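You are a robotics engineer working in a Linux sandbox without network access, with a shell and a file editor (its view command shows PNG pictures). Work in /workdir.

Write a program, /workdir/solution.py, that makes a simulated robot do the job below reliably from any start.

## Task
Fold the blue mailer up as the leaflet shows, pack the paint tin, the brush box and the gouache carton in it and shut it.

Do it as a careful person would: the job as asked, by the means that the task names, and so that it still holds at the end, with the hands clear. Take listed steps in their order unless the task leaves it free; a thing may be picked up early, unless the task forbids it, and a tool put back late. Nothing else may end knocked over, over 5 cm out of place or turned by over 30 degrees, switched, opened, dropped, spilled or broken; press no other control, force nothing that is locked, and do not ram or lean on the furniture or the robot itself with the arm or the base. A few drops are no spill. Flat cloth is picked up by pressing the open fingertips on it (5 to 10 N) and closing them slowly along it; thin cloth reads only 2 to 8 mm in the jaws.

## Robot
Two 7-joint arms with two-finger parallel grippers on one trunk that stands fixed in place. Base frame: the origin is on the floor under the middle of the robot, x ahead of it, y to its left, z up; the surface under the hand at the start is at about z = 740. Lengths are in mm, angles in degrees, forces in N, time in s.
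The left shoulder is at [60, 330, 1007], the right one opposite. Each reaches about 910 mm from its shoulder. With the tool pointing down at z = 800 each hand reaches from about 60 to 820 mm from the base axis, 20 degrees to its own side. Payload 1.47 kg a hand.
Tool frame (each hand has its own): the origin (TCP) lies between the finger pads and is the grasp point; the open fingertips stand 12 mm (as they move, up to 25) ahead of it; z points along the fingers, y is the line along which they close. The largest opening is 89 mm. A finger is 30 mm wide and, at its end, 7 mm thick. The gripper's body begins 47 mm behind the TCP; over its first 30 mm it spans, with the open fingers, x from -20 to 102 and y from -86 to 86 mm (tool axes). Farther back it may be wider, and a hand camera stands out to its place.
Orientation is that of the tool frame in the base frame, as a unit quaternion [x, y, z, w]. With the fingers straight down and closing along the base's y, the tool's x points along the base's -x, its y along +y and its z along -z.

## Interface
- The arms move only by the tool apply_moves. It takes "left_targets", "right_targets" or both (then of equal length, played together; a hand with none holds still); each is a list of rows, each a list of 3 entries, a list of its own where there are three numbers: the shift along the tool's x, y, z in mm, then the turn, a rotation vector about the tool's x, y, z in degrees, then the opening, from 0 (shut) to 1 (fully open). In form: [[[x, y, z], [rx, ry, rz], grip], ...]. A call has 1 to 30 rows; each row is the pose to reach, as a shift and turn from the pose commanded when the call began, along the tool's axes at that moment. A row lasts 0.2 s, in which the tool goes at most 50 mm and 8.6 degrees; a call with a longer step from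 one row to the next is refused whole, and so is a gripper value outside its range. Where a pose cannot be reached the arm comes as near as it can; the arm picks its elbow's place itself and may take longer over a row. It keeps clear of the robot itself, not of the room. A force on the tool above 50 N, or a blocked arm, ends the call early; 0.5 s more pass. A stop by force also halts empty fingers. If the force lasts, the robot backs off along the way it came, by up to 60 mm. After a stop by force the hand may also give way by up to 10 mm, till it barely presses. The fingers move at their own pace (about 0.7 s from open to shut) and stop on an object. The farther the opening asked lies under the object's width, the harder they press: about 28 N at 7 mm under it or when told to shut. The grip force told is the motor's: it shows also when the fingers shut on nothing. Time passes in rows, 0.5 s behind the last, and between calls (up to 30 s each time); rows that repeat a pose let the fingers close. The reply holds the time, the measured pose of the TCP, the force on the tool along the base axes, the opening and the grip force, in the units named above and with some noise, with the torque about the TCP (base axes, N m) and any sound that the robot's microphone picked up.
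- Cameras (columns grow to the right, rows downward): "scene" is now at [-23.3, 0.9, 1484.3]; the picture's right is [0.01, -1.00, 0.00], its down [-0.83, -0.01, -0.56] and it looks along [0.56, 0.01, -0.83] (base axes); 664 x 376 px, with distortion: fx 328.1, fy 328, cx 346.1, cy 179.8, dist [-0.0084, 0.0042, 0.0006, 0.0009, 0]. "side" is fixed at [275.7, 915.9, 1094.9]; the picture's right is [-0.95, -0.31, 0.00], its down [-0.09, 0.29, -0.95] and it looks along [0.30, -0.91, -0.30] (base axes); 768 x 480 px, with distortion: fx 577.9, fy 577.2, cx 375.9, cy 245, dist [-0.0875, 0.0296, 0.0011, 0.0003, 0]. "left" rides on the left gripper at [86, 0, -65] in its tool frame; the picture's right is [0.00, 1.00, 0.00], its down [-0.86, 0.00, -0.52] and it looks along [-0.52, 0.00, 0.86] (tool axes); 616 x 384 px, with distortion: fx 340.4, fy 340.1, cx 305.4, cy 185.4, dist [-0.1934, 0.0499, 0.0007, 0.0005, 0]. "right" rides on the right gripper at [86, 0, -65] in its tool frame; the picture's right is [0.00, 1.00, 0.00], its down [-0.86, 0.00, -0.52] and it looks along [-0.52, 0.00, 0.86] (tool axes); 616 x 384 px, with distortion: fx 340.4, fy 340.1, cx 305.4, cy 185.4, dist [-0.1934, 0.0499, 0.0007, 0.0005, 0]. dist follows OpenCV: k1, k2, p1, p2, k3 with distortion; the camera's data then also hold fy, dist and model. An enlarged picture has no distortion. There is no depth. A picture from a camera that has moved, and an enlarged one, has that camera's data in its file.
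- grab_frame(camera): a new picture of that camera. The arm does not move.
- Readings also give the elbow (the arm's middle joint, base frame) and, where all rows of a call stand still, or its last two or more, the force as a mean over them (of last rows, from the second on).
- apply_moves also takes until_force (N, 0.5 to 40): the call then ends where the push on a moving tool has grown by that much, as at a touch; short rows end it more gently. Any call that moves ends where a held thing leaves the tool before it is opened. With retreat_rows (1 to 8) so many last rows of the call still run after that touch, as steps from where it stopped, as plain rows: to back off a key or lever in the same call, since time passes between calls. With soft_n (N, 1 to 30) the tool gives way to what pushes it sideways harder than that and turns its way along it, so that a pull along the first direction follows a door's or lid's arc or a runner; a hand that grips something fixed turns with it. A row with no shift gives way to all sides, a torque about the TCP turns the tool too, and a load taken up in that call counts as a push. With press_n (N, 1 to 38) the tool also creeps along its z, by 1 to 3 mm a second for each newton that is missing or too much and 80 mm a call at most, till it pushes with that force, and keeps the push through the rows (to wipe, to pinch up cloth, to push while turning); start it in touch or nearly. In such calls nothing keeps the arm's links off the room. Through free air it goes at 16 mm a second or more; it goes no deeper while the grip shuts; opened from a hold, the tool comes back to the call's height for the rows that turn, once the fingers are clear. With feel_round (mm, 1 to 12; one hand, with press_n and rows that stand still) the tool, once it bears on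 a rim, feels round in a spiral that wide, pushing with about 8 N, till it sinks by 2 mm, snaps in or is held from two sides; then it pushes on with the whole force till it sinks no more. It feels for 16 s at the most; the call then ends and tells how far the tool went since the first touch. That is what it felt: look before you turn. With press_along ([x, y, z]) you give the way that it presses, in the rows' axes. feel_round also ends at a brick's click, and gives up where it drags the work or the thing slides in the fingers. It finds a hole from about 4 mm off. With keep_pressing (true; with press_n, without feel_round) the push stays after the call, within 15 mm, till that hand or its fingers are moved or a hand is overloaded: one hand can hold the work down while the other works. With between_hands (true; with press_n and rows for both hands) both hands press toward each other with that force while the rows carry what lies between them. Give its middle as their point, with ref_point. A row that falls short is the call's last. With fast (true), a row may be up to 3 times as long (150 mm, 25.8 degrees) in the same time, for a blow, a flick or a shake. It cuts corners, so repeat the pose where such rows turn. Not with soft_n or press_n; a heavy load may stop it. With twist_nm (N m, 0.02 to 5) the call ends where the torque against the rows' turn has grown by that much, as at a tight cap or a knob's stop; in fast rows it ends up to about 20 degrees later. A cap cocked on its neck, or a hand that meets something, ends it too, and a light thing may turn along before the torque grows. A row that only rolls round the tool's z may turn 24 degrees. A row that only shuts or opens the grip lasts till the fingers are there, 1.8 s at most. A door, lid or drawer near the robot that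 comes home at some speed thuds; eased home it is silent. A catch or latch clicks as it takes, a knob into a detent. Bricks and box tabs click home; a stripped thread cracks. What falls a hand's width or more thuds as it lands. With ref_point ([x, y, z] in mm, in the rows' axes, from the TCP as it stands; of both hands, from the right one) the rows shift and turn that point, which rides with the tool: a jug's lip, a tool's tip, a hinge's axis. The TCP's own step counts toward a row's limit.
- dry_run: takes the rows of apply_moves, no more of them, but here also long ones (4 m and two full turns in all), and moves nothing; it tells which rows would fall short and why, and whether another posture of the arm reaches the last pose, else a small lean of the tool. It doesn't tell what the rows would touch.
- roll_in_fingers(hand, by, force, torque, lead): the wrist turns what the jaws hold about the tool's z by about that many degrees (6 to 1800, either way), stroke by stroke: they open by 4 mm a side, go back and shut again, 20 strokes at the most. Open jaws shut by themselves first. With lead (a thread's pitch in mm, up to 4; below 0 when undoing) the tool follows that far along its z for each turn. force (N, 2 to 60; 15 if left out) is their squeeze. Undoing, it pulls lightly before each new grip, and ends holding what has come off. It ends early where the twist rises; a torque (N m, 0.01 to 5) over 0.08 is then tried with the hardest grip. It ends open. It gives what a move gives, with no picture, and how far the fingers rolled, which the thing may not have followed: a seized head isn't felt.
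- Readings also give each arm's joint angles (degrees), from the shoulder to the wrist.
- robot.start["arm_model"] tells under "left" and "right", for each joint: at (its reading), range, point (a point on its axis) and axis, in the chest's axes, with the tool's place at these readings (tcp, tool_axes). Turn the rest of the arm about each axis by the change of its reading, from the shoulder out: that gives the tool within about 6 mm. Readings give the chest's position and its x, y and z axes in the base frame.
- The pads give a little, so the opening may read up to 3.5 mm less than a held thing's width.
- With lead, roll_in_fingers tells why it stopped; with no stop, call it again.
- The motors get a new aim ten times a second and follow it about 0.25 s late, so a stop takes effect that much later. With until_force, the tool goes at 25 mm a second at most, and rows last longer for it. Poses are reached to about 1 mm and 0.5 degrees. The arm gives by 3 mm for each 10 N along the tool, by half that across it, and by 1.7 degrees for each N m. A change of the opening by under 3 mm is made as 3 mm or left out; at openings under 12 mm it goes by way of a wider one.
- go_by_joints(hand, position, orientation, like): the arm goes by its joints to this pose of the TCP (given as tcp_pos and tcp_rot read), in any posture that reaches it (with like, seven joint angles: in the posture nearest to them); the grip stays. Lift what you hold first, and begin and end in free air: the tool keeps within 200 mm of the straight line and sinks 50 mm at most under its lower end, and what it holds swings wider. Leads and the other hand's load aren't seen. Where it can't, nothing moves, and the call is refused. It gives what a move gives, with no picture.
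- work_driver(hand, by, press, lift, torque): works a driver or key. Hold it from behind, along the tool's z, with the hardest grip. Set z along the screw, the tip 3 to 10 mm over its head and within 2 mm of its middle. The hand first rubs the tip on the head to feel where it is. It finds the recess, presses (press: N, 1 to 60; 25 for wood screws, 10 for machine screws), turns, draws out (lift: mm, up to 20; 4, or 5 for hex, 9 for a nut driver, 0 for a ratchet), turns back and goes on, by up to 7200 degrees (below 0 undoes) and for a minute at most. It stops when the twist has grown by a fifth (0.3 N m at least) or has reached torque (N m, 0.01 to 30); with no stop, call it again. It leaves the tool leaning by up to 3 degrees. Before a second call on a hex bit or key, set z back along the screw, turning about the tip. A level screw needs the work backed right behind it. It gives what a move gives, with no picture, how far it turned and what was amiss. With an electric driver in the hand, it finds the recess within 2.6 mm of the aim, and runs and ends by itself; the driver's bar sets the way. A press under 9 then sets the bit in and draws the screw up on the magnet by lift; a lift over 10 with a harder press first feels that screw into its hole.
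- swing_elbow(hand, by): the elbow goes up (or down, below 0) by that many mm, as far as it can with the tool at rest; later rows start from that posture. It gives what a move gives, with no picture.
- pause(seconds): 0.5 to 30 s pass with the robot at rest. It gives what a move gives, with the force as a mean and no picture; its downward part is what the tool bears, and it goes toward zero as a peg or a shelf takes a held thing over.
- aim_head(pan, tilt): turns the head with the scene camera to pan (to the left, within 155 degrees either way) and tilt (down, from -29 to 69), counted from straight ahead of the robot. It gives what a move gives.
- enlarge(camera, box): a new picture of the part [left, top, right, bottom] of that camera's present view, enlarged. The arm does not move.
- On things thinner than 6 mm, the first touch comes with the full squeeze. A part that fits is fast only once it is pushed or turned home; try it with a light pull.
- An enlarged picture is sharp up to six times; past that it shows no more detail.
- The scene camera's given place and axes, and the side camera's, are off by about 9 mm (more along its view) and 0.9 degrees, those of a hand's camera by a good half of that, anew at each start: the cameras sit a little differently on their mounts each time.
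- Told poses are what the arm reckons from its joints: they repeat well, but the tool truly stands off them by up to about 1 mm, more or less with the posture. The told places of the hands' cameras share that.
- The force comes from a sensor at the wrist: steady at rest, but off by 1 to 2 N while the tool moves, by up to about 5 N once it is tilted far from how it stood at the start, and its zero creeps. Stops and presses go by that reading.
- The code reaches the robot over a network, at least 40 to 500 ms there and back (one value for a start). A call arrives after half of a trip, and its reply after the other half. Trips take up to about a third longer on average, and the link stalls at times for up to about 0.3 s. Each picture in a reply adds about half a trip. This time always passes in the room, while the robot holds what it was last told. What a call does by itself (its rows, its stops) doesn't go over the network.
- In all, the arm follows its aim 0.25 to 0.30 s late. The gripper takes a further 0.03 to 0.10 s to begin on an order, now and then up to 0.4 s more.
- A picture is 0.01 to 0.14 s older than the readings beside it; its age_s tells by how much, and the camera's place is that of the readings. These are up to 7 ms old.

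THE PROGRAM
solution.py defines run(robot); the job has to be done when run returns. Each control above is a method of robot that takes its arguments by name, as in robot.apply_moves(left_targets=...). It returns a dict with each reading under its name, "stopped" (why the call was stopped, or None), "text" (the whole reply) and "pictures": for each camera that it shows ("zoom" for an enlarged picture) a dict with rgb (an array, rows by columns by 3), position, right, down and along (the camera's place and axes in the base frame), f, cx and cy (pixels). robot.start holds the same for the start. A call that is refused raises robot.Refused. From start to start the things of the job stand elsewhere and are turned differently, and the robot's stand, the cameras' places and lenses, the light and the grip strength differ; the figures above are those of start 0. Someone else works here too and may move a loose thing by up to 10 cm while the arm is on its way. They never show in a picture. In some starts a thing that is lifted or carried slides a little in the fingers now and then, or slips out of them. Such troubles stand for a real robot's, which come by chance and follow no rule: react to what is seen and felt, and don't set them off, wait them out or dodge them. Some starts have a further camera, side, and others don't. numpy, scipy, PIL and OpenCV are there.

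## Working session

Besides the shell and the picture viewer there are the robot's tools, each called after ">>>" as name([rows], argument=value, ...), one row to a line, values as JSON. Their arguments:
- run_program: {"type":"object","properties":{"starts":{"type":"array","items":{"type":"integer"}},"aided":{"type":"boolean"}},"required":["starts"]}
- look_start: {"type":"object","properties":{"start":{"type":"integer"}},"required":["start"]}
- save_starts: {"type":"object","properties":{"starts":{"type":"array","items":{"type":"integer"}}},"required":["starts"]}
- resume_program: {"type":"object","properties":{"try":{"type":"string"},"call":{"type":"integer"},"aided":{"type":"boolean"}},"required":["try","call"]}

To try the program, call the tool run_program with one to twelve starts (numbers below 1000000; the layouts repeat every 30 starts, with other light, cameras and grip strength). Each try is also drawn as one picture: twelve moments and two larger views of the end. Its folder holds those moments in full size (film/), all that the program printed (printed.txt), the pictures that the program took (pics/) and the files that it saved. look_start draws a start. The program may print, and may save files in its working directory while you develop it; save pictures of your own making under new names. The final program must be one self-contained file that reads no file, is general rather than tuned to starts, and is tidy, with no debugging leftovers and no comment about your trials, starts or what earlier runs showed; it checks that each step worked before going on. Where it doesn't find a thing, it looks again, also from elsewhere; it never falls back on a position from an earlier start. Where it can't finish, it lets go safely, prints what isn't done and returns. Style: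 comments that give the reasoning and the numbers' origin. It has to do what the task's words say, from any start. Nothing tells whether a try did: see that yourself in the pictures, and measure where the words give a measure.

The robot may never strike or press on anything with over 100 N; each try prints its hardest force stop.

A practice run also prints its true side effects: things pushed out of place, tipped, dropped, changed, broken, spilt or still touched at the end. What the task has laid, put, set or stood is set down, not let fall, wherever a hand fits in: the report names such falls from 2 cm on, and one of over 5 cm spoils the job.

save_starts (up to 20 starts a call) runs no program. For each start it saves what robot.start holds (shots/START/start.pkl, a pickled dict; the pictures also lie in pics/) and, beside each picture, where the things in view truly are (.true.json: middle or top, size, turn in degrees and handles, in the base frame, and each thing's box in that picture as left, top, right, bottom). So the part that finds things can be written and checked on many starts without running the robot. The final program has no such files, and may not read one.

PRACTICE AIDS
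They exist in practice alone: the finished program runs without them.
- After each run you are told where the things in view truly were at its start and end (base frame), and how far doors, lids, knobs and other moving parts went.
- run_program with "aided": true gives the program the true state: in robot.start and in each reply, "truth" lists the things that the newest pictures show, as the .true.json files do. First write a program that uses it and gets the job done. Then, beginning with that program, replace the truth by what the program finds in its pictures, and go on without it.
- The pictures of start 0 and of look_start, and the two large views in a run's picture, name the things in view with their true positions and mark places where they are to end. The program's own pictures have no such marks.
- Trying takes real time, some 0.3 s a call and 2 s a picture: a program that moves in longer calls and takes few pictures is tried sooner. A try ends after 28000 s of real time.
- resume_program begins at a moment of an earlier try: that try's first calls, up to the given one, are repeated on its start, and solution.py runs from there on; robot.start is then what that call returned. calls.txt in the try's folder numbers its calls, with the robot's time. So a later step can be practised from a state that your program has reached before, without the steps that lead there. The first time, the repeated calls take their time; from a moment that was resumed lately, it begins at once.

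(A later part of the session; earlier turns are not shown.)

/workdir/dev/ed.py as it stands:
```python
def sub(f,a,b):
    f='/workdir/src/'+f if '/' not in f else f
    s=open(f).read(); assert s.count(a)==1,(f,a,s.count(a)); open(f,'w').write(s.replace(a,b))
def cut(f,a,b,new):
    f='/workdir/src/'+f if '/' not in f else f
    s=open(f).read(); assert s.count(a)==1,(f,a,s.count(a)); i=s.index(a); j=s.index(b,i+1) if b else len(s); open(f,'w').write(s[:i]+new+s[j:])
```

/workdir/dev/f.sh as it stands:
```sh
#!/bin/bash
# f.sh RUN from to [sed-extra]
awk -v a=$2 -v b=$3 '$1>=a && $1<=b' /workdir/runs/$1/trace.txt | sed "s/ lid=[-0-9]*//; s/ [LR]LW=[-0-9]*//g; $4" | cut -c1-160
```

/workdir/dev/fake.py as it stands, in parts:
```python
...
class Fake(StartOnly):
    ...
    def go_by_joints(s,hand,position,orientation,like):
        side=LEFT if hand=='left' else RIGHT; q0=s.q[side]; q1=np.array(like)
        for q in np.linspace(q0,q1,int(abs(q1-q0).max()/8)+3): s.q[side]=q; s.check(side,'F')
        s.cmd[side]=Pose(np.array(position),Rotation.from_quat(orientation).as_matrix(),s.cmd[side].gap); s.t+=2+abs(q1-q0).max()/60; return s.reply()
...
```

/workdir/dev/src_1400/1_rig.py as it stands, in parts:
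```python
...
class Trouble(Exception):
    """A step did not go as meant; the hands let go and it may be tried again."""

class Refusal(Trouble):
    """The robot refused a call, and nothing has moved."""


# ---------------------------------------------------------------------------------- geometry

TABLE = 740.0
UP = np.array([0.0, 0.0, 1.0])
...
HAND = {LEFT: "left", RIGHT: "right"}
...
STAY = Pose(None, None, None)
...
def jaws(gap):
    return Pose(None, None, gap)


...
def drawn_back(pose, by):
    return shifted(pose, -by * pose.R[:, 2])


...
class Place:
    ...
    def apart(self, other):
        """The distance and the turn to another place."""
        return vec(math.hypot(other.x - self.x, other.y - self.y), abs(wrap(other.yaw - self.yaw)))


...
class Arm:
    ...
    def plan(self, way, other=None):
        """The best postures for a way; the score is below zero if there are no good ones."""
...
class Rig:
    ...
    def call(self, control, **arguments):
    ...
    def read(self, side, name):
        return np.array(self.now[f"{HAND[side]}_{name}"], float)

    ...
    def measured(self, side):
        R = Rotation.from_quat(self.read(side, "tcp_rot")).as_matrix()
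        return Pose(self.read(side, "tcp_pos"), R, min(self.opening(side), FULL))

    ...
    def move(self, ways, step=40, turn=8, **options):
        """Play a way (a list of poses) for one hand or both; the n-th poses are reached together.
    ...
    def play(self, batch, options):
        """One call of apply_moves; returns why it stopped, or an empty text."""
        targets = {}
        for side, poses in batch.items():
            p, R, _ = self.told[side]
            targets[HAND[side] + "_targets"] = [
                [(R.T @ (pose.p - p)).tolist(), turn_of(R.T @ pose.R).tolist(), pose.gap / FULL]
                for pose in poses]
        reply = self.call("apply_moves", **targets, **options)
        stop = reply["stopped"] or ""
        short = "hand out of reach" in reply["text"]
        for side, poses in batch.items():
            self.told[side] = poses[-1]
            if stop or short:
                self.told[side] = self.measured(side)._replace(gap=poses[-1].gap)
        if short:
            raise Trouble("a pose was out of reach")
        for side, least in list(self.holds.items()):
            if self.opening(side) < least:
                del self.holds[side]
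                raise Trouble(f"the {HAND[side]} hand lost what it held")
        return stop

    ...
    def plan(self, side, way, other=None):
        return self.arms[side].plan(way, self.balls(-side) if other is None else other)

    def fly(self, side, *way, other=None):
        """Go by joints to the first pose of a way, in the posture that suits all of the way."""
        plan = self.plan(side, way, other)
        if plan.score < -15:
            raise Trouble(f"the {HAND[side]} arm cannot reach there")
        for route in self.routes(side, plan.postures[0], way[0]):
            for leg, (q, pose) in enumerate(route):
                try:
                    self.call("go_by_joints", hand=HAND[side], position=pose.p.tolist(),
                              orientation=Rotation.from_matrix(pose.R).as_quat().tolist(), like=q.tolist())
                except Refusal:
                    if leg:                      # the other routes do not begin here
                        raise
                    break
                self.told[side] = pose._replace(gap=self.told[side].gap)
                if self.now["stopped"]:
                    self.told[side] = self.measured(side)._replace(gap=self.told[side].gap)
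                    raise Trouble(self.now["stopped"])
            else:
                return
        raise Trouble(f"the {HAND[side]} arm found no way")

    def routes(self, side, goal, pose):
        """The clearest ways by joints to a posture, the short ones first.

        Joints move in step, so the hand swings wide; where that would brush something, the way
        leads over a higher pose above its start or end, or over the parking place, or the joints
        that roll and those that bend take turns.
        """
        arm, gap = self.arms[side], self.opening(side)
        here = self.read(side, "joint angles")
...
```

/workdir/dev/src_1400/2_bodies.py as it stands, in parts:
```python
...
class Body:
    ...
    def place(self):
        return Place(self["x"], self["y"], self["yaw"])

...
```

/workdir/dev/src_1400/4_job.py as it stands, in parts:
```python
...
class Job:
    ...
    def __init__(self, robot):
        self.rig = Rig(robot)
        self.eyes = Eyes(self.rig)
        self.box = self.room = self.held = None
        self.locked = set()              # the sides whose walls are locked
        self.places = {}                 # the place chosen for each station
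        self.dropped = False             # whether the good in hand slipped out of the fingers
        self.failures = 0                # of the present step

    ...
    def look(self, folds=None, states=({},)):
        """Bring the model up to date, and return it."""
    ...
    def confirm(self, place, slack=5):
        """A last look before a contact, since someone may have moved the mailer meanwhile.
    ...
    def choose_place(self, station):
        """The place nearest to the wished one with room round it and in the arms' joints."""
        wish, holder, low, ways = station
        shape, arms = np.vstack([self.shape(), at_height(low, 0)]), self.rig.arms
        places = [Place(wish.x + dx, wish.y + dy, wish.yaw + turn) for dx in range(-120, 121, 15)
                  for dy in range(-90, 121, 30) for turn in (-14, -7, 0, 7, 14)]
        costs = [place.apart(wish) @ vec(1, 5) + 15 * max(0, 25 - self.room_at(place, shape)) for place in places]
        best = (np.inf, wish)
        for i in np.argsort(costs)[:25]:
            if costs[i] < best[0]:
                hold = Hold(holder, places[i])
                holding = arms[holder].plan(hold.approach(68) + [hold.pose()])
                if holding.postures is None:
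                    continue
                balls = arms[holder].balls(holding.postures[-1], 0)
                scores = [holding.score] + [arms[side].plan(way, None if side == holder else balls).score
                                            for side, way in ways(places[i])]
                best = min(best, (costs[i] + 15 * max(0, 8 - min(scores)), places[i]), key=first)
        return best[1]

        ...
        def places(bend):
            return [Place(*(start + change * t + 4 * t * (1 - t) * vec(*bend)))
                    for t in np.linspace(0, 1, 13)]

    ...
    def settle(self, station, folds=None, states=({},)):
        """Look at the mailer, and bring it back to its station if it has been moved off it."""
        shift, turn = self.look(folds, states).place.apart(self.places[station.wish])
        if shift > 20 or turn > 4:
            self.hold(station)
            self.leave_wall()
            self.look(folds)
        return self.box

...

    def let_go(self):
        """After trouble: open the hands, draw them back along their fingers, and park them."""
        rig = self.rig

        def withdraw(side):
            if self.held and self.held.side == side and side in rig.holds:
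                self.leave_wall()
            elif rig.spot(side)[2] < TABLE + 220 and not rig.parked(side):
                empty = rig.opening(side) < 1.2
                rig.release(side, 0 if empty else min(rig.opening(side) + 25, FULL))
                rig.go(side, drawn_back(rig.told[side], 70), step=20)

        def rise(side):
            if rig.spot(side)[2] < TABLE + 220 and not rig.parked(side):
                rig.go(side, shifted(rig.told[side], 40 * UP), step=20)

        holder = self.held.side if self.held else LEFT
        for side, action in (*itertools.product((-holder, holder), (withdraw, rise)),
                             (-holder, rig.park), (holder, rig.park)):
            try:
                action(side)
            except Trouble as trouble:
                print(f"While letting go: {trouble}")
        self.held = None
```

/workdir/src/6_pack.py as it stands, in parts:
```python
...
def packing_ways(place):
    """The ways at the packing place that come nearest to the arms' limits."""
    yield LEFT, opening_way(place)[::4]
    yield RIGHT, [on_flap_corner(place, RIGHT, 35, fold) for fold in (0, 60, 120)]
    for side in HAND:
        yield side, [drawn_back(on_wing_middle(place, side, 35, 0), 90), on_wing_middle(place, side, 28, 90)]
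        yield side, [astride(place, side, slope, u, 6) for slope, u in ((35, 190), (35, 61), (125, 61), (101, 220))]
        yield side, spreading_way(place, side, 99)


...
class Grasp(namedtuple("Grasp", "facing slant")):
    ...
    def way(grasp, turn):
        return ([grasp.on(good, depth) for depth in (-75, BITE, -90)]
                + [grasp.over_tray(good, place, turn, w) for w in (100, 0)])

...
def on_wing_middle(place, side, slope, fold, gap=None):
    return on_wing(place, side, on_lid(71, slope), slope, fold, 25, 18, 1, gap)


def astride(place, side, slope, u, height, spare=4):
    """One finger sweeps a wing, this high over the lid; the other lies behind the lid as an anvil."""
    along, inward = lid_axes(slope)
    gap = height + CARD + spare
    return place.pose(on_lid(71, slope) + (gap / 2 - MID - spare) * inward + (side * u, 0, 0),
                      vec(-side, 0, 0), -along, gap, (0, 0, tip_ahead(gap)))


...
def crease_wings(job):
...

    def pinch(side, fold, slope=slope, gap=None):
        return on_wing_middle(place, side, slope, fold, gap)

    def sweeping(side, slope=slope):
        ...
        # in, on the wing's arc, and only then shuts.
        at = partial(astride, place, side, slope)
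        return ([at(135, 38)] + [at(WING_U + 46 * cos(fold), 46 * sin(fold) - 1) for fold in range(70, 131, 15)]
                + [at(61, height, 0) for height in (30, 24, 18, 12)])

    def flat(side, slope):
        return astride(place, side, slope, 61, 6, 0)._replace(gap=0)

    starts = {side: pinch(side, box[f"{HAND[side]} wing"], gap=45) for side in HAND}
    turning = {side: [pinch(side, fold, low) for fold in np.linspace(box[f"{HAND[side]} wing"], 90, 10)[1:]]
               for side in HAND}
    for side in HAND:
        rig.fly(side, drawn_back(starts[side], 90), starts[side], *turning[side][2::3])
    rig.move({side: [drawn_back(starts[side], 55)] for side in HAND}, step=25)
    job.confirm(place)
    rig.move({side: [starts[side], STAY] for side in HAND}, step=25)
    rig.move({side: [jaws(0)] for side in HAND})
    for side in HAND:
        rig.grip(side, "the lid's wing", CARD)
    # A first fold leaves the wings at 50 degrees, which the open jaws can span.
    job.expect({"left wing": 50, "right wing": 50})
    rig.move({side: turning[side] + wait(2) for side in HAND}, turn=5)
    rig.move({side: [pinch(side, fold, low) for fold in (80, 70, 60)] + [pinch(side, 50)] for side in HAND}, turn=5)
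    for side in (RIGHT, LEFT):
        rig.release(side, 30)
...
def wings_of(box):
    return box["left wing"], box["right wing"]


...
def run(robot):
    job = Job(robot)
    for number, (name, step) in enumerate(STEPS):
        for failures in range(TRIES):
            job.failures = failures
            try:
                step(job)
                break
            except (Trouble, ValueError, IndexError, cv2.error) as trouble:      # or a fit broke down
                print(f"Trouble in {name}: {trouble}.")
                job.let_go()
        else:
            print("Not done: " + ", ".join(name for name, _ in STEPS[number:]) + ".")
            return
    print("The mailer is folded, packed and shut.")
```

```bash
cd /workdir; cat dev/fake.py; cat dev/ed.py; cat src/3_sight.py
```

```text
exec(open('/workdir/dev/lib.py').read())
DBG=len(sys.argv)==2
class Fake(StartOnly):
    def __init__(s,n):
        super().__init__(n); r=Rig(s); s.arms=r.arms; s.q={k:r.read(k,'joint angles') for k in HAND}; s.cmd=dict(r.told); s.t=0; s.stat={}; s.job=None; s.f=0; s.via=0; b=r.balls(RIGHT); s.y0=(b[:,1]-b[:,3]).min()
    def low(s,k,v):
        if v<s.stat.get(k,(999,))[0]: s.stat[k]=(v,s.t)
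    def check(s,side,kind):
        a=s.arms[side]; q=s.q[side]; B=a.balls(q,s.cmd[side].gap)
        s.low('jnt',np.minimum(q-a.low,a.high-q).min()); s.low('elb',q[3]-25)
        O=s.arms[-side].balls(s.q[-side],s.cmd[-side].gap); D=np.linalg.norm(B[:,None,:3]-O[None,:,:3],axis=2)-B[:,None,3]-O[None,:,3]; s.low('arm'+kind,D.min())
        if D.min()<3 and DBG: i,j=np.unravel_index(D.argmin(),D.shape); print('  near',kind,side,round(D.min()),i-len(B),j-len(O),B[i],O[j],q)
        s.low('wall'+kind,(B[:,1]-B[:,3]).min()-min(s.job.rig.arms[RIGHT].bound,s.y0 if s.t<8 else 0)); s.low('tab',(B[:-8,2]-B[:-8,3]).min()-TABLE)
        if s.job.room is not None:
            tall=s.job.room.balls[s.job.room.balls[:,2]>TABLE+70]
            if len(tall): s.low('leaf',clearance(B,tall)+15)
            if kind=='F': s.low('boxF',clearance(B,s.job.box.balls()))
    def reply(s,stopped=None,text=''):
        o=dict(stopped=stopped,text=text,time_s=s.t); s.f=2-s.f
        for k,h in HAND.items():
            p,R,g=s.cmd[k]; o.update({h+'_tcp_pos':p,h+'_tcp_rot':Rotation.from_matrix(R).as_quat(),h+'_opening':4.5 if g<1 else g+(5 if round(g) in (31,21,47,3) else 0),h+'_joint angles':s.q[k],h+'_force':vec(s.t*3%17,0,25)})
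        return o
    def apply_moves(s,until_force=None,**k):
        T={side:k[h+'_targets'] for side,h in HAND.items() if h+'_targets' in k}; n=len(next(iter(T.values()))); c0=dict(s.cmd); text=''; stop=None
        if until_force and until_force<5: n=max(1,int(n*0.45 if until_force==2 else n*0.9)); stop='as much as was asked'
        for i in range(n):
            for side,rows in T.items():
                d,r,g=rows[i]; p,R,_=c0[side]; P=Pose(p+R@d,R@Rotation.from_rotvec(np.radians(r)).as_matrix(),g*FULL); assert 0<=g<=1,g
                assert np.linalg.norm(P.p-s.cmd[side].p)<=50 and np.linalg.norm(turn_of(P.R.T@s.cmd[side].R))<8.6
                q=s.arms[side].reach(P,s.q[side])
                if q is None: text='hand out of reach'; continue
                s.q[side]=q; s.cmd[side]=P
                if abs(P.gap-8)<0.01: text+='\nheard: click, click'
            if i%3==0 or i==n-1:
                for side in T: s.check(side,'')
        s.t+=0.2*n+1; return s.reply(stop,text)
    def go_by_joints(s,hand,position,orientation,like):
        side=LEFT if hand=='left' else RIGHT; q0=s.q[side]; q1=np.array(like)
        for q in np.linspace(q0,q1,int(abs(q1-q0).max()/8)+3): s.q[side]=q; s.check(side,'F')
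        s.cmd[side]=Pose(np.array(position),Rotation.from_quat(orientation).as_matrix(),s.cmd[side].gap); s.t+=2+abs(q1-q0).max()/60; return s.reply()
    def pause(s,seconds): s.t+=seconds+0.5; return s.reply()
    def aim_head(s,**k): return s.reply()
NAMES={'red':'paint tin','green':'brush box','white':'gouache carton'}
Rig.exert=lambda s,f:None; Job.spread=lambda s,b:0
def test(n,only=None,verbose=False,shift=(0,0,0)):
    global find,fit,refind,is_packed
    r=Fake(n); job=Job(r); r.job=job; T=layout(n); m=T['blue mailer']
    job.box=Mailer(*m['centre'][:2],m['yaw']); v=job.eyes.view('scene',r.start['pictures']['scene']); job.room=Room([v],job.box)
    job.box=Mailer(*(vec(*m['centre'][:2],m['yaw'])+shift))
    job.rig.arms[RIGHT].bound=min(-445,job.room.right_end+45)
    job.rig.things=lambda:[job.box.balls(),job.room.balls]
    def look(folds=None,states=({},)):
        job.box=job.box.but(states[-1] if len(states)==2 else states[0]); return job.box
    job.look=look; job.confirm=lambda *a:None
    job.eyes.grab=lambda c:type('V',(),dict(camera=c)); job.eyes.close_up=lambda *a:type('V',(),dict(camera='scene',hide=None))
    def find(job,g):
        t=T.get(NAMES[g.colour]) or T['goods board']; return g.but(dict(x=t['centre'][0],y=t['centre'][1],yaw=t['yaw'],z=757))
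    refind=lambda g,*a,**k:g; seq=itertools.cycle((False,True)); is_packed=lambda *a:next(seq)
    fit=lambda b,*a,**k: Fit(b,1,dict(x=0,y=0))
    LIM=dict(jnt=6,elb=0,arm=5,armF=5,wall=-3,wallF=-3,tab=5,leaf=10,boxF=5); out=[]; t0=time.time()
    for name,step in (('park',lambda job:[job.rig.park(s) for s in (RIGHT,LEFT)]+[job.true_up(LEFT, ((95, 15, 60), (10, 0, 0), (-85, -5, -60)),0,0)]),)+STEPS[1:only]:
        r.stat={}
        try: step(job)
        except Trouble as t: out.append(f'{name}: TROUBLE {t}'); break
        bad={k:round(v[0]) for k,v in r.stat.items() if verbose or v[0]<LIM[k]}
        if bad: out.append(f'{name[-22:]}: {bad}'.replace("'",''))
    print(n,f't={r.t:.0f} cpu={time.time()-t0:.0f}',' '.join(f'({p.x:.0f},{p.y:.0f},{p.yaw:.0f})' for p in job.places.values()),*out,sep='\n   ' if verbose else ' | ',flush=True)
if __name__=='__main__':
    for n in sys.argv[1:]: test(int(n),verbose=len(sys.argv)==2)
def sub(f,a,b):
    f='/workdir/src/'+f if '/' not in f else f
    s=open(f).read(); assert s.count(a)==1,(f,a,s.count(a)); open(f,'w').write(s.replace(a,b))
def cut(f,a,b,new):
    f='/workdir/src/'+f if '/' not in f else f
    s=open(f).read(); assert s.count(a)==1,(f,a,s.count(a)); i=s.index(a); j=s.index(b,i+1) if b else len(s); open(f,'w').write(s[:i]+new+s[j:])


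# ------------------------------------------------------------------------------------- sight

def tint(rgb, colour):
    """How much of a colour there is: as an amount that mixes linearly at edges, and as a share.

    rgb is relative to the table's colour, which takes out the light and the camera's cast.  The
    share does not depend on shade; it is about 1 on the thing and about 0 elsewhere.
    """
    r, g, b = cv2.split(rgb)
    level = (r + g + b) / 3 + 0.03
    if colour in ("white", "paper"):
        # Paper has 3 % less green than the table; where it is lit, it is a sixth brighter too.
        amount, hue = np.minimum(np.minimum(r, g), b), ((r + b) / 2 - g) / level
        if colour == "white":
            return amount, amount + np.clip(4 * hue, 0, 0.25)
        pale = np.clip((0.32 - np.abs(b - r) / level) / 0.14, 0, 1)        # unlike the wood and the card
        share = pale * np.clip(cv2.GaussianBlur(hue * pale, (0, 0), 1) / 0.025, 0, 1)
        return share, share
    amount, none, full = {"blue": (b - r, 0.1, 0.55), "red": (r - g, 0.25, 0.8),
                          "green": (g - (r + b) / 2, 0.04, 0.22)}[colour]
    return amount, np.clip((amount / level - none) / (full - none), 0, 1)


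def sample(image, pixels, outside=0):
    pixels = pixels.astype(np.float32)
    return cv2.remap(image, pixels[..., 0], pixels[..., 1], cv2.INTER_LINEAR,
                     borderMode=cv2.BORDER_CONSTANT, borderValue=outside)


def table_grid(x, y, cell, z=TABLE):
    """A level grid of points over these ranges; rows run along x."""
    xs, ys = np.meshgrid(np.arange(*x, cell), np.arange(*y, cell), indexing="ij")
    return np.dstack([xs, ys, np.full(xs.shape, z)])


class View:
    """A picture with its camera, and with what the robot itself hides in it marked."""

    def __init__(self, camera, picture, mount, robot_balls):
        self.camera = camera
        self.raw = picture["rgb"].astype(np.float32)
        self.told = (np.array(picture["position"], float),
                     np.column_stack([picture["right"], picture["down"], picture["along"]]))
        self.focal = vec(picture["f"], picture.get("fy", picture["f"]))
        self.centre = vec(picture["cx"], picture["cy"])
        self.lens = np.array(picture.get("dist", np.zeros(5)), float)
        self.remount(mount)
        rows, columns = self.raw.shape[:2]
        pixels = np.dstack(np.meshgrid(np.arange(1.5, columns, 4), np.arange(1.5, rows, 4)))
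        flat = cv2.undistortPoints(((pixels - self.centre) / self.focal).reshape(-1, 1, 2), np.eye(3), self.lens)
        rays = at_height(flat[:, 0], 1).reshape(*pixels.shape[:2], 3) @ self.axes.T
        self.rays = rays / np.linalg.norm(rays, axis=2)[..., None]       # those of every fourth pixel
        self.open = np.pad(np.ones((rows - 6, columns - 6), np.float32), 3)       # 0 where unseen
        offsets = robot_balls[:, :3] - self.position
        tangent = (offsets ** 2).sum(axis=1) - (robot_balls[:, 3] + 3) ** 2
        apart = tangent > 25 ** 2                     # leaves out the camera's own bracket
        self.ignore((self.rays @ offsets[apart].T > np.sqrt(tangent[apart])).any(axis=2))
        self.balance(vec(1, 1, 1))

    def ignore(self, rays):
        """Mark the parts of the picture that these rays pass as unseen."""
        self.open = self.open * cv2.resize(1 - rays.astype(np.float32), self.open.shape[::-1])

    def on_table(self):
        """Where the rays meet the plane of the table."""
        return self.position + self.rays * (TABLE - self.position[2]) / np.minimum(self.rays[..., 2:], -0.1)

    def remount(self, mount):
        """Correct the told camera by a shift and a turn along its own axes."""
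        position, axes = self.told
        self.position = position + axes @ mount[:3]
        self.axes = axes @ Rotation.from_rotvec(np.radians(mount[3:])).as_matrix()

    def balance(self, table_colour):
        self.rgb = cv2.GaussianBlur(self.raw, (0, 0), 0.7) / table_colour.astype(np.float32)
        self.tints = {}

    def table_colour(self):
        """The commonest hue on the table top is the table's own."""
        pixels = self.project(table_grid((400, 850), (-450, 550), 6))
        smooth = cv2.GaussianBlur(self.raw, (0, 0), 1.5)
        colours = sample(smooth, pixels)[sample(self.open, pixels) > 0.99] + 1
        r, g, b = np.log(colours).T
        hue = np.column_stack([(b - r) / 3, g - (r + b) / 2])
        # Whatever the cast, the blue card and the goods are far more colourful than the table.
        pale = (np.abs(hue[:, 0] + 0.05) < 0.13) & (np.abs(hue[:, 1] - 0.05) < 0.08)
        middle = np.median(hue[pale], axis=0)
        for reach in (0.06, 0.04, 0.03):
            near = np.linalg.norm(hue - middle, axis=1) < reach
            middle = hue[near].mean(axis=0)
        return np.median(colours[near], axis=0)

    def tint(self, colour):
        if colour not in self.tints:
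            self.tints[colour] = tint(self.rgb, colour)
        return self.tints[colour]

    def depth(self, points):
        return np.maximum((points - self.position) @ self.axes[:, 2], 20)

    def project(self, points):
        xy = ((points - self.position) @ self.axes[:, :2]) / self.depth(points)[..., None]
        xy = np.clip(xy, -2.5, 2.5)
        x, y = xy[..., 0], xy[..., 1]
        k1, k2, p1, p2, k3 = self.lens
        r2 = x * x + y * y
        radial = 1 + r2 * (k1 + r2 * (k2 + r2 * k3))
        bent = np.stack([x * radial + 2 * p1 * x * y + p2 * (r2 + 2 * x * x),
                         y * radial + 2 * p2 * x * y + p1 * (r2 + 2 * y * y)], axis=-1)
        return self.centre + self.focal * bent

    def shown(self, faces):
        """The indices of the faces turned to the camera."""
        found = []
        for i, face in enumerate(faces):
            n = len(face) // 3
            if np.cross(face[n] - face[0], face[2 * n] - face[0]) @ (self.position - face[0]) > 0:
                found.append(i)
        return found

    def silhouette(self, faces):
        mask = np.zeros(self.open.shape, np.uint8)
        for i in self.shown(faces):
            cv2.fillPoly(mask, [np.round(self.project(faces[i]) * 8).astype(np.int32)], 1, shift=3)
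        return mask

    def hide(self, faces):
        """Mark what lies behind these faces as unseen."""
        self.open = self.open * (1 - cv2.dilate(self.silhouette(faces), np.ones((7, 7))))
        return self

    def rim(self, faces):
        """The pieces of the faces' outlines that bound the silhouette and are in plain view.

        Returns the indices of each piece's two ends among all points, and its outward normal.
        """
        firsts = np.cumsum([0] + [len(face) for face in faces])
        pairs = [np.column_stack([index, np.roll(index, -1)]) for index in
                 (np.arange(firsts[i], firsts[i + 1]) for i in self.shown(faces))]
        pairs = np.vstack(pairs + [np.zeros((0, 2), int)])
        ends = self.project(np.vstack(faces))[pairs]
        middle, along = ends.mean(axis=1), ends[:, 1] - ends[:, 0]
        length = np.linalg.norm(along, axis=1)
        normal = along[:, ::-1] * (-1, 1) / np.maximum(length, 1e-6)[:, None]
        if not len(pairs):
            return pairs, normal
        mask = self.silhouette(faces).astype(np.float32)
        probe = middle[:, None] + normal[:, None] * vec(-3, 2, 4, 7)[:, None]
        inside = sample(mask, probe)
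        keep = ((length > 1.5) & (inside[:, 0] > 0.5) & (inside[:, 1:].max(axis=1) < 0.5)
                & (sample(self.open, probe).min(axis=1) > 0.99))
        return pairs[keep], normal[keep]

    def edges(self, colour, pixels, normals, reach):
        """How far along each normal the colour ends, in pixels; NaN where it does not."""
        amount, share = self.tint(colour)
        offsets = np.arange(-reach - 3, reach + 3.1, 0.5)
        line = pixels[:, None] + normals[:, None] * offsets[:, None]
        aside = 1.5 * normals[:, None, ::-1] * (-1, 1)
        amount, share = (sum(sample(image, line + k * aside) for k in (-1, 0, 1)) / 3
                         for image in (amount, share))
        fall = amount[:, 4:-8] - amount[:, 8:-4]
        sound = ((share[:, :-12] - share[:, 12:] > (0.1 if colour == "white" else 0.4))
                 & (sample(self.open, line)[:, 6:-6] > 0.99))
        offsets = offsets[6:-6]
        best = np.argmax(fall * sound * np.exp(-(offsets / reach) ** 2 / 2), axis=1)
        rows = np.arange(len(best))[:, None]
        near = np.clip(best[:, None] + np.arange(-3, 4), 0, len(offsets) - 1)
        weight = np.maximum(fall[rows, near] - fall[rows, best[:, None]] / 2, 0) + 1e-9
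        found = (weight * offsets[near]).sum(axis=1) / weight.sum(axis=1)
        return np.where(sound[rows[:, 0], best] & (fall[rows[:, 0], best] > 0.02), found, np.nan)


Fit = namedtuple("Fit", "body support doubt")

NEAR, FAR, VERY_FAR = (4, 3, 2.5, 2.5), (12, 8, 5, 3, 2.5, 2.5), (25, 20, 12, 8, 5, 3, 2.5, 2.5)
MOUNT_SPREAD = vec(8, 8, 8, 0.8, 0.8, 0.8)      # how far a camera may sit off its told place


def fit(body, views, spread, reaches, mounts=None):
    """Move a body's outline onto the edges of its colour, by robust least squares.

    spread gives the values that may change, each with how far it is likely to be off.  reaches
    are the mm within which edges are sought, round by round.  With mounts, those cameras'
    corrections are fitted too, in place.  The result tells the share of the outline that lies on
    an edge, and how uncertain each value is.
    """
    names, cameras = list(spread), list(mounts or ())
    scale = np.concatenate([[spread[name] for name in names]] + [MOUNT_SPREAD for _ in cameras])
    values = expected = np.concatenate([[body[name] for name in names]] + [mounts[camera] for camera in cameras])

    def pixels(values):
        faces = body.but(dict(zip(names, values))).faces()
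        points = np.vstack(faces)
        for view in views:
            if view.camera in cameras:
                view.remount(values[len(names) + 6 * cameras.index(view.camera):][:6])
        return faces, points, [view.project(points) for view in views]

    for reach in reaches:
        nudged = [pixels(values + 0.01 * row)[2] for row in np.eye(len(values))]
        faces, points, now = pixels(values)
        slopes, misses = [np.zeros((0, len(values)))], [np.zeros(0)]
        for k, view in enumerate(views):
            pairs, normals = view.rim(faces)
            if len(pairs):
                middle = now[k][pairs].mean(axis=1)
                size = view.depth(points[pairs[:, 0]]) / view.focal[0]          # mm per pixel
                found = view.edges(body.colour, middle, normals, max(3, round(reach / np.median(size))))
                moves = [((other[k][pairs].mean(axis=1) - middle) * normals).sum(axis=1) for other in nudged]
                misses.append(found * size)
                slopes.append(np.array(moves).T * size[:, None] / 0.01)
        slopes, misses = np.vstack(slopes), np.concatenate(misses)
        seen = ~np.isnan(misses)
        A, b, step = slopes[seen], misses[seen], np.zeros(len(values))
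        for _ in range(4):
            # Neighbouring pieces share their errors, so each counts as good to 2 mm only.
            weight = (1 + ((b - A @ step) / (reach / 3)) ** 2) ** -2 / 2 ** 2
            normal = A.T @ (A * weight[:, None]) + np.diag(scale ** -2.0)
            step = np.linalg.solve(normal, A.T @ (weight * b) + (expected - values) / scale ** 2)
        values = values + step
    pixels(values)
    for i, camera in enumerate(cameras):
        mounts[camera] = values[len(names) + 6 * i:][:6]
    support = (np.abs(b - A @ step) < 1.8).sum() / max(len(misses), 20)
    doubt = dict(zip(names, np.sqrt(np.diag(np.linalg.inv(normal)))))
    return Fit(body.but(dict(zip(names, values))), support, doubt)


def search(body, view, x, y, turns, allowed=None):
    """The place within these ranges, at one of these yaws, where the body's colour matches best.

    Picture and silhouette are both laid flat on the table, where a shift of the body is nearly a
    shift of its silhouette.  Returns the body there, and its contrast with the band round it.
    """
    small = isinstance(body, Good)
    cell, half = (2, 100) if small else (4, 480)
    z = body["z"] + body.height / 2 if small else TABLE
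    pixels = view.project(table_grid((x[0] - half, x[1] + half), (y[0] - half, y[1] + half), cell, z))
    known = sample(view.open, pixels)
    share = sample(view.tint(body.colour)[1], pixels) * known
    stencil = view.project(table_grid((body["x"] - half, body["x"] + half),
                                      (body["y"] - half, body["y"] + half), cell, z))
    best = (-1, body)
    for yaw in turns:
        inner = sample(view.silhouette(body.but(dict(yaw=yaw)).faces()).astype(np.float32), stencil)
        band = cv2.dilate(inner, np.ones((9, 9))) - inner
        means = []
        for mask in (inner, band):
            count = cv2.matchTemplate(known, mask, cv2.TM_CCORR)
            means.append(cv2.matchTemplate(share, mask, cv2.TM_CCORR) / np.maximum(count, 1))
            means.append(count / max(mask.sum(), 1))
        # What is mostly hidden must not win on the strength of a small part.
        score = (means[0] - means[2]) * np.minimum(1, 1.5 * np.minimum(means[1], means[3]))
        centres = table_grid((x[0], x[1] + 2 * cell), (y[0], y[1] + 2 * cell), cell)
        if allowed:
            score = score * allowed(centres[:score.shape[0], :score.shape[1]])
        i, j = np.unravel_index(np.argmax(score), score.shape)
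        if score[i, j] > best[0]:
            best = (score[i, j], body.but(dict(x=centres[i, j, 0], y=centres[i, j, 1], yaw=float(yaw))))
    return best[1], best[0]


def cover(body, view):
    """The area within a body's silhouette that has its colour, less the area that has not (mm2)."""
    inside = view.silhouette(body.faces()) > 0
    size = view.depth(body.place.origin) / view.focal[0]
    return ((2 * view.tint(body.colour)[1][inside] - 1) * view.open[inside]).sum() * size ** 2


def scan(start, view, spread):
    """Try each of the spread's values over a wide range, for what covers most of the colour."""
    body, steps = start, np.linspace(-3, 3, 19)
    for name in list(spread) * 2:
        tries = [body.but({name: start[name] + spread[name] * step}) for step in steps]
        body = tries[np.argmax([cover(other, view) for other in tries] - 40 * steps ** 2)]
    return body


class Room:
    """The table top from the head camera: where it ends, and what else stands on it."""

    CELL, X, Y = 5, (100, 1300), (-800, 1000)

    def __init__(self, views, box):
        self.grid = table_grid(self.X, self.Y, self.CELL)
        shown, bare, blue, card = np.zeros((4, *self.grid.shape[:2]), bool)
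        for view in views:               # the arms hide other parts in each
            pixels = view.project(self.grid)
            r, g, b = cv2.split(np.log(sample(cv2.GaussianBlur(view.rgb, (0, 0), 1.2), pixels) + 0.01))
            seen = sample(view.open, pixels) > 0.99
            shown |= seen
            # Shadows shift the table's hue between blue and red, but leave its green.
            bare |= seen & (np.abs(b - r) < 0.25) & (np.abs(g - (r + b) / 2 - 0.01) < 0.037)
            blue |= seen & (sample(view.tint("blue")[1], pixels) > 0.3)
            card |= sample(view.silhouette(box.faces()).astype(np.float32), pixels) > 0
        bare = cv2.morphologyEx(bare.astype(np.uint8), cv2.MORPH_OPEN, np.ones((5, 5)))
        card = cv2.dilate(card.astype(np.uint8), np.ones((5, 5)))
        # The leaflet has pictures of the mailer, which must not be taken for its parts.
        blue = cv2.morphologyEx(blue * (1 - (bare | card)), cv2.MORPH_OPEN, np.ones((2, 2)))
        self.blue = cv2.dilate(blue, np.ones((5, 5)))
        _, labels, sizes, _ = cv2.connectedComponentsWithStats(bare | card)
        top = bare * (labels == 1 + np.argmax(sizes[1:, cv2.CC_STAT_AREA]))
        table = cv2.fillConvexPoly(np.zeros_like(top), cv2.convexHull(cv2.findNonZero(top)), 1)
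        # A table leg can pass for its top, so the near edge is the line that most columns agree on.
        columns = np.flatnonzero(top.sum(axis=0) > 40)
        slope, row = theilslopes(np.argmax((top | card)[:, columns], axis=0), columns, method="joint")[:2]
        table[np.arange(table.shape[0])[:, None] < row + slope * np.arange(table.shape[1])] = 0
        self.inside = self.CELL * (cv2.distanceTransform(table, cv2.DIST_L2, 5)
                                   - cv2.distanceTransform(1 - table, cv2.DIST_L2, 5))
        # Shadows on the wall can pass for table, so the nearer estimates of its right end count.
        self.right_end = self.Y[0] + self.CELL * np.percentile(np.argmax(table[65:130], axis=1), 75)
        taken = shown & (self.inside > 20) & (bare == 0) & (card == 0)
        self.taken = cv2.morphologyEx(taken.astype(np.uint8), cv2.MORPH_OPEN, np.ones((7, 7)))
        self.free = self.CELL * (cv2.distanceTransform(1 - self.taken, cv2.DIST_L2, 5)
                                 - cv2.distanceTransform(self.taken, cv2.DIST_L2, 5))
        # One picture tells no heights: what hides the table's far edge is taken to be tall.
        count, labels = cv2.connectedComponents(self.taken)
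        far = (self.inside < 30) & (self.grid[..., 0] > 800)
        tall = np.isin(labels, [label for label in range(1, count) if (far & (labels == label)).sum() > 40])
        self.low = (self.inside > 0) & (cv2.dilate(tall.astype(np.uint8), np.ones((9, 9))) == 0)
        points = self.grid[::8, ::8]
        self.balls = np.vstack([at_height(points[cells[::8, ::8] > 0] + UP * w, 30)
                                for cells, top in ((self.taken, 60), (tall, 420)) for w in range(0, top + 1, 60)])

    def lookup(self, image, points):
        cells = np.round((points[..., :2] - (self.X[0], self.Y[0])) / self.CELL).astype(int)
        cells = np.clip(cells, 0, np.array(image.shape) - 1)
        return image[cells[..., 0], cells[..., 1]]


def viewpoint(target, azimuth, lean, distance):
    """The hand that shows its camera a target, from that side and leaning away by so much.

    The camera looks 31 degrees inward from the tool's z.  The fingers fill the foot of its
    picture, so the target is put 12 degrees above the middle.
    """
    out = vec(cos(azimuth), sin(azimuth), 0)
    camera = target + distance * (out * sin(19 + lean) + UP * cos(19 + lean))
    return BASE.pose(BASE.local(camera), -out * sin(lean) - UP * cos(lean), out, None, HAND_CAMERA)


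class Eyes:
    """Takes pictures, with each camera's mounting error and colour cast taken out."""

    def __init__(self, rig):
        self.rig = rig
        self.mounts = {camera: np.zeros(6) for camera in ("scene", "left", "right")}
        self.colours = {}
        self.head = None                  # the head camera's whole view, to aim enlargements by

    def view(self, camera, picture):
        view = View(camera, picture, self.mounts[camera],
                    np.vstack([self.rig.balls(side) for side in HAND]))
        if camera not in self.colours:
            self.colours[camera] = view.table_colour()
        view.balance(self.colours[camera])
        return view

    def grab(self, camera):
        view = self.view(camera, self.rig.call("grab_frame", camera=camera)["pictures"][camera])
        if camera == "scene":
            self.head = view
        return view

    def close_up(self, points, margin=45):
        """The head camera's view of these points, enlarged."""
        self.head.remount(self.mounts["scene"])
        pixels = self.head.project(points)
        size = vec(*self.head.raw.shape[1::-1])
        low, high = pixels.min(axis=0), pixels.max(axis=0)
        margin *= self.head.focal[0] / self.head.depth(points).mean()
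        half = size * np.clip(((high - low + 2 * margin) / size).max(), 0.2, 0.99) / 2
        middle = np.clip((low + high) / 2, half, size - half)
        box = [int(c) for c in (*(middle - half), *(middle + half))]
        return self.view("scene", self.rig.call("enlarge", camera="scene", box=box)["pictures"]["zoom"])
```

```bash
cd /workdir; export OMP_NUM_THREADS=1; cat > /tmp/e1.py <<'E'
exec(open('/workdir/dev/ed.py').read())
sub('1_rig.py','''class Refusal(Trouble):
    """The robot refused a call, and nothing has moved."""
''','''class Refusal(Trouble):
    """The robot refused a call, and nothing has moved."""


class OutOfReach(Trouble):
    """An arm does not get to where it is needed."""
''')
sub('1_rig.py','raise Trouble("a pose was out of reach")','raise OutOfReach("a pose was out of reach")')
cut('1_rig.py','''        plan = self.plan(side, way, other)
        if plan.score < -15:''','''    def routes(''','''        plan = self.plan(side, way, other)
        if plan.score < -15:
            raise OutOfReach(f"the {HAND[side]} arm cannot reach there")
        for _ in range(3):                       # a way that is refused halfway is sought anew from there
            here = self.told[side]
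            for route in self.routes(side, plan.postures[0], way[0]):
                with suppress(Refusal):
                    for q, pose in route:
                        self.swing(side, q, pose)
                    return
                if self.told[side] is not here:
                    break
            else:
                break
        raise OutOfReach(f"the {HAND[side]} arm found no way")

    def swing(self, side, q, pose):
        """One call of go_by_joints."""
        stop = self.call("go_by_joints", hand=HAND[side], position=pose.p.tolist(), like=q.tolist(),
                         orientation=Rotation.from_matrix(pose.R).as_quat().tolist())["stopped"]
        self.told[side] = (self.measured(side) if stop else pose)._replace(gap=self.told[side].gap)
        if stop:
            raise Trouble(stop)

''')
sub('4_job.py','''        self.places = {}                 # the place chosen for each station
''','''        self.places = {}                 # the place chosen for each station
        self.margin = 8                  # the score that the arms' ways are to have there
''')
sub('4_job.py','15 * max(0, 8 - min(scores))','15 * max(0, self.margin - min(scores))')
sub('4_job.py','''        shift, turn = self.look(folds, states).place.apart(self.places[station.wish])
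        if shift > 20 or turn > 4:
''','''        place = self.look(folds, states).place
        if station.wish not in self.places or (place.apart(self.places[station.wish]) > (20, 4)).any():
''')
sub('4_job.py','''    def let_go(self):''','''    def make_room(self):
        """After an arm fell short: have the places chosen anew, with more to spare."""
        self.places.clear()
        self.margin += 4

    def let_go(self):''')
sub('6_pack.py','''                job.let_go()
''','''                job.let_go()
                if isinstance(trouble, OutOfReach):
                    job.make_room()
''')
sub('6_pack.py','''        yield side, [drawn_back(on_wing_middle(place, side, 35, 0), 90), on_wing_middle(place, side, 28, 90)]
''','''        yield side, [*wing_approach(place, side, 33, 0), on_wing_middle(place, side, 28, 90)]
''')
sub('6_pack.py','''def astride(place''','''def wing_approach(place, side, slope, fold):
    """In to a wing from a little above its plane, where the arm is far less stretched."""
    far, on = (on_wing_middle(place, side, slope, max(fold, least), 45) for least in (20, 5))
    return [drawn_back(far, 90), drawn_back(on, 55), on]


def astride(place''')
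cut('6_pack.py','''    starts = {side: pinch(side, box''','''    rig.move({side: [jaws(0)] for side in HAND})''','''    coming, turning = {}, {}
    for side, fold in zip(HAND, wings_of(box)):
        coming[side] = wing_approach(place, side, slope, fold)
        turning[side] = [pinch(side, more, low) for more in np.linspace(fold, 90, 10)[1:]]
        rig.fly(side, *coming[side], *turning[side][2::3])
    rig.move({side: [coming[side][1]] for side in HAND}, step=25)
    job.confirm(place)
    rig.move({side: [coming[side][2], STAY] for side in HAND}, step=25)
''')
sub('6_pack.py','''    def pinch(side, fold, slope=slope, gap=None):
        return on_wing_middle(place, side, slope, fold, gap)
''','''    def pinch(side, fold, slope=slope):
        return on_wing_middle(place, side, slope, fold)
''')
E
python3 /tmp/e1.py; sed -n '/def fly/,/def routes/p' src/1_rig.py; grep -n "REFUSED" runs/098_start*/log.txt runs/103_start*/log.txt
```

```text
    def fly(self, side, *way, other=None):
        """Go by joints to the first pose of a way, in the posture that suits all of the way."""
        plan = self.plan(side, way, other)
        if plan.score < -15:
            raise OutOfReach(f"the {HAND[side]} arm cannot reach there")
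        for _ in range(3):                       # a way that is refused halfway is sought anew from there
            here = self.told[side]
            for route in self.routes(side, plan.postures[0], way[0]):
                with suppress(Refusal):
                    for q, pose in route:
                        self.swing(side, q, pose)
                    return
                if self.told[side] is not here:
                    break
            else:
                break
        raise OutOfReach(f"the {HAND[side]} arm found no way")

    def swing(self, side, q, pose):
        """One call of go_by_joints."""
        stop = self.call("go_by_joints", hand=HAND[side], position=pose.p.tolist(), like=q.tolist(),
                         orientation=Rotation.from_matrix(pose.R).as_quat().tolist())["stopped"]
        self.told[side] = (self.measured(side) if stop else pose)._replace(gap=self.told[side].gap)
        if stop:
            raise Trouble(stop)

    def routes(self, side, goal, pose):
runs/098_start50/log.txt:35:   REFUSED 138 go_by_joints it found no way there; nothing moved
runs/098_start75/log.txt:114:   REFUSED 334 go_by_joints it found no way there; nothing moved
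runs/103_start84/log.txt:47:   REFUSED 139 go_by_joints it found no way there; nothing moved
runs/103_start87/log.txt:124:   REFUSED 346 go_by_joints it found no way there; nothing moved
runs/103_start88/log.txt:41:   REFUSED 127 go_by_joints it found no way there; nothing moved
```

```bash
cd /workdir; export OMP_NUM_THREADS=1; cat > /tmp/e2.py <<'E'
exec(open('/workdir/dev/ed.py').read())
cut('1_rig.py','''        for _ in range(3):                       # a way that is refused''','''    def routes(''','''        if not any(self.travel(side, plan.postures[0], way[0]) for _ in range(3)):
            raise OutOfReach(f"the {HAND[side]} arm found no way")

    def travel(self, side, goal, end):
        """Try the routes from here to a posture, and return whether the arm got there."""
        for route in self.routes(side, goal, end):
            for leg, (q, pose) in enumerate(route):
                try:
                    reply = self.call("go_by_joints", hand=HAND[side], position=pose.p.tolist(), like=q.tolist(),
                                      orientation=Rotation.from_matrix(pose.R).as_quat().tolist())
                except Refusal:
                    if leg:                      # the other routes do not begin here
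                        return False
                    break
                reached = self.measured(side) if reply["stopped"] else pose
                self.told[side] = reached._replace(gap=self.told[side].gap)
                if reply["stopped"]:
                    raise Trouble(reply["stopped"])
            else:
                return True
        return False

''')
E
python3 /tmp/e2.py; sed -n 118,135p runs/103_start87/log.txt; dev/f.sh 103_start87 338 356; grep -n -E "^ *(34[3-9]|35[0-2]) " runs/103_start87/calls.txt | cut -c1-400
```

```text
   fit 305 s0.94 c516 (457,139,-93) e(2,-0,0) lid=-57/-56? flap=69/70
== 12 folding the tuck flap n=305 t=595 
   fit 306 s0.95 c517 (457,139,-93) e(2,0,0) lid=-57/-56? LW=-2/-2 RW=-2/0
   fit 306 s0.94 c517 (457,139,-93) e(2,0,0) lid=-57/-56? LW=-2/-2 RW=-1/0
   fit 310 s0.96 c516 (457,139,-93) e(2,0,0)
   fit 310 s0.96 c516 (457,139,-93) e(2,0,0)
   REFUSED 346 go_by_joints it found no way there; nothing moved
   at call 346 BW=90 FW=90 LBE=90 LFE=90 LIW=87 LLW=88 LOW=90 LWT=93 RBE=90 RFE=90 RIW=90 RLW=86 ROW=90 RWT=89 TF=70 lid=5
Trouble in folding the lid's wings: go_by_joints was refused: it found no way there; nothing moved.
   WALL 348 -13
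   WALL 349 -31
   fit 352 s0.92 c285 (457,141,-93) e(2,1,-0) lid=4/5 LW=89/88 RW=81/86
   fit 352 s0.92 c285 (457,141,-93) e(2,1,-0) lid=4/5 LW=89/88 RW=81/86
   fit 353 s0.92 c284 (457,141,-93) e(2,1,-0) lid=4/5 flap=69/70 LW=89/88 RW=81/86
   fit 353 s0.92 c284 (457,141,-93) e(2,1,-0) lid=4/5 flap=69/70 LW=89/88 RW=81/86
== 13 folding the lid's wings n=353 t=703 
   fit 354 s0.90 c284 (457,141,-93) e(2,1,-0) lid=3/5 flap=69/70
   fit 354 s0.92 c283 (457,141,-93) e(2,1,-0) lid=4/5 flap=69/70
338 apply 672s |l -218,31,136 F-1,3,-4 g45 |r 219,30,137 F0,-2,0 g45 | LBE=90 LIW=87 LOW=90 LWT=93 RBE=90 RIW=90 ROW=90 RWT=89 @-1,-2,1 -0
339 go_by 676s |l -96,-49,285 F0,1,-3 g45 |r 219,31,136 F0,-2,1 g45 | LWT=93 RBE=90 RFE=90 RIW=90 ROW=90 RWT=89 TF=70 @-1,-2,1 -0
340 go_by 678s |l -97,-49,174 F0,1,-3 g45 |r 219,31,137 F0,-2,1 g45 | LFE=90 LIW=87 LOW=90 LWT=93 ROW=90 RWT=89 TF=70 @-1,-2,1 -0
341 go_by 680s |l -97,-49,174 F0,1,-3 g45 | BW=90 FW=90 LBE=90 LFE=90 LIW=87 LOW=90 LWT=93 TF=70 @-1,-2,1 -0
342 go_by 684s |l -97,-49,174 F0,1,-3 g45 |r 97,-50,174 F-2,0,1 g45 | LFE=90 LIW=87 LOW=90 LWT=93 RFE=90 RIW=90 ROW=90 RWT=89 TF=70 @-1,-2,1 -0
343 apply 686s |l -86,12,125 F1,1,-3 g45 |r 86,13,124 F-1,0,1 g45 | LIW=87 LOW=90 LWT=93 RFE=90 RIW=90 ROW=90 RWT=89 TF=70 @-1,-2,1 -0
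344 apply 689s |l -86,12,124 F0,1,-3 g45 |r 86,12,124 F-1,0,1 g45 | LFE=90 LIW=87 LOW=90 LWT=93 RFE=90 RIW=90 ROW=90 RWT=89 @-1,-2,1 -0
345 apply 691s |l -97,-50,173 F1,1,-3 g45 |r 98,-50,173 F-1,0,0 g45 | LFE=90 LIW=87 LOW=90 LWT=93 RFE=90 RIW=90 ROW=90 RWT=89 TF=70 @-1,-2,1 -0
346 go_by 693s |l -97,-49,285 F0,1,-3 g45 |r 97,-49,173 F-1,0,0 g45 | BW=90 FW=90 RBE=90 RFE=90 RIW=90 ROW=90 RWT=89 TF=70 @-1,-2,1 -0
347 apply 694s |l -97,-49,285 F0,1,-2 g45 |r 97,-49,173 F-2,0,0 g70 | BW=90 FW=90 RBE=90 RFE=90 RIW=90 ROW=90 RWT=89 TF=70 @-1,-2,1 -0
348 apply 695s |l -97,-49,285 F0,1,-3 g45 |r 108,-104,217 F-1,0,1 g70 | FW=90 LWT=93 RBE=90 RFE=90 RIW=90 ROW=90 RWT=89 TF=70 @-1,-2,1 -0
349 apply 696s |l -97,-49,285 F0,1,-3 g45 |r 107,-104,257 F-1,-0,0 g70 | FW=90 LFE=90 LWT=93 RFE=90 RIW=90 ROW=90 RWT=89 TF=70 @-1,-2,1 -0
350 go_by 699s |l -97,-49,285 F-0,1,-3 g45 | BW=90 FW=90 LBE=90 LFE=90 LIW=87 LOW=90 LWT=93 TF=70 @-1,-2,1 -0
351 go_by 703s | LBE=90 LFE=90 LIW=87 LOW=90 LWT=93 RWT=89 TF=70 @-1,-2,1 -0
355 apply 706s | LBE=90 LFE=90 LIW=87 LOW=90 LWT=93 RWT=89 TF=70 @1,-2,1 0
356 go_by 710s |l -234,-15,145 F-0,0,-0 g0 | BW=90 FW=90 LBE=90 LFE=90 LIW=87 LOW=90 LWT=93 TF=70 @1,-2,1 0
343:343 686.2 s apply_moves
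344:344 689.4 s apply_moves
345:345 690.8 s apply_moves
346:346 692.8 s go_by_joints
347:347 693.9 s apply_moves
348:348 695.4 s apply_moves
349:349 696.4 s apply_moves
350:350 698.7 s go_by_joints
351:351 702.6 s go_by_joints
352:352 702.7 s enlarge
```

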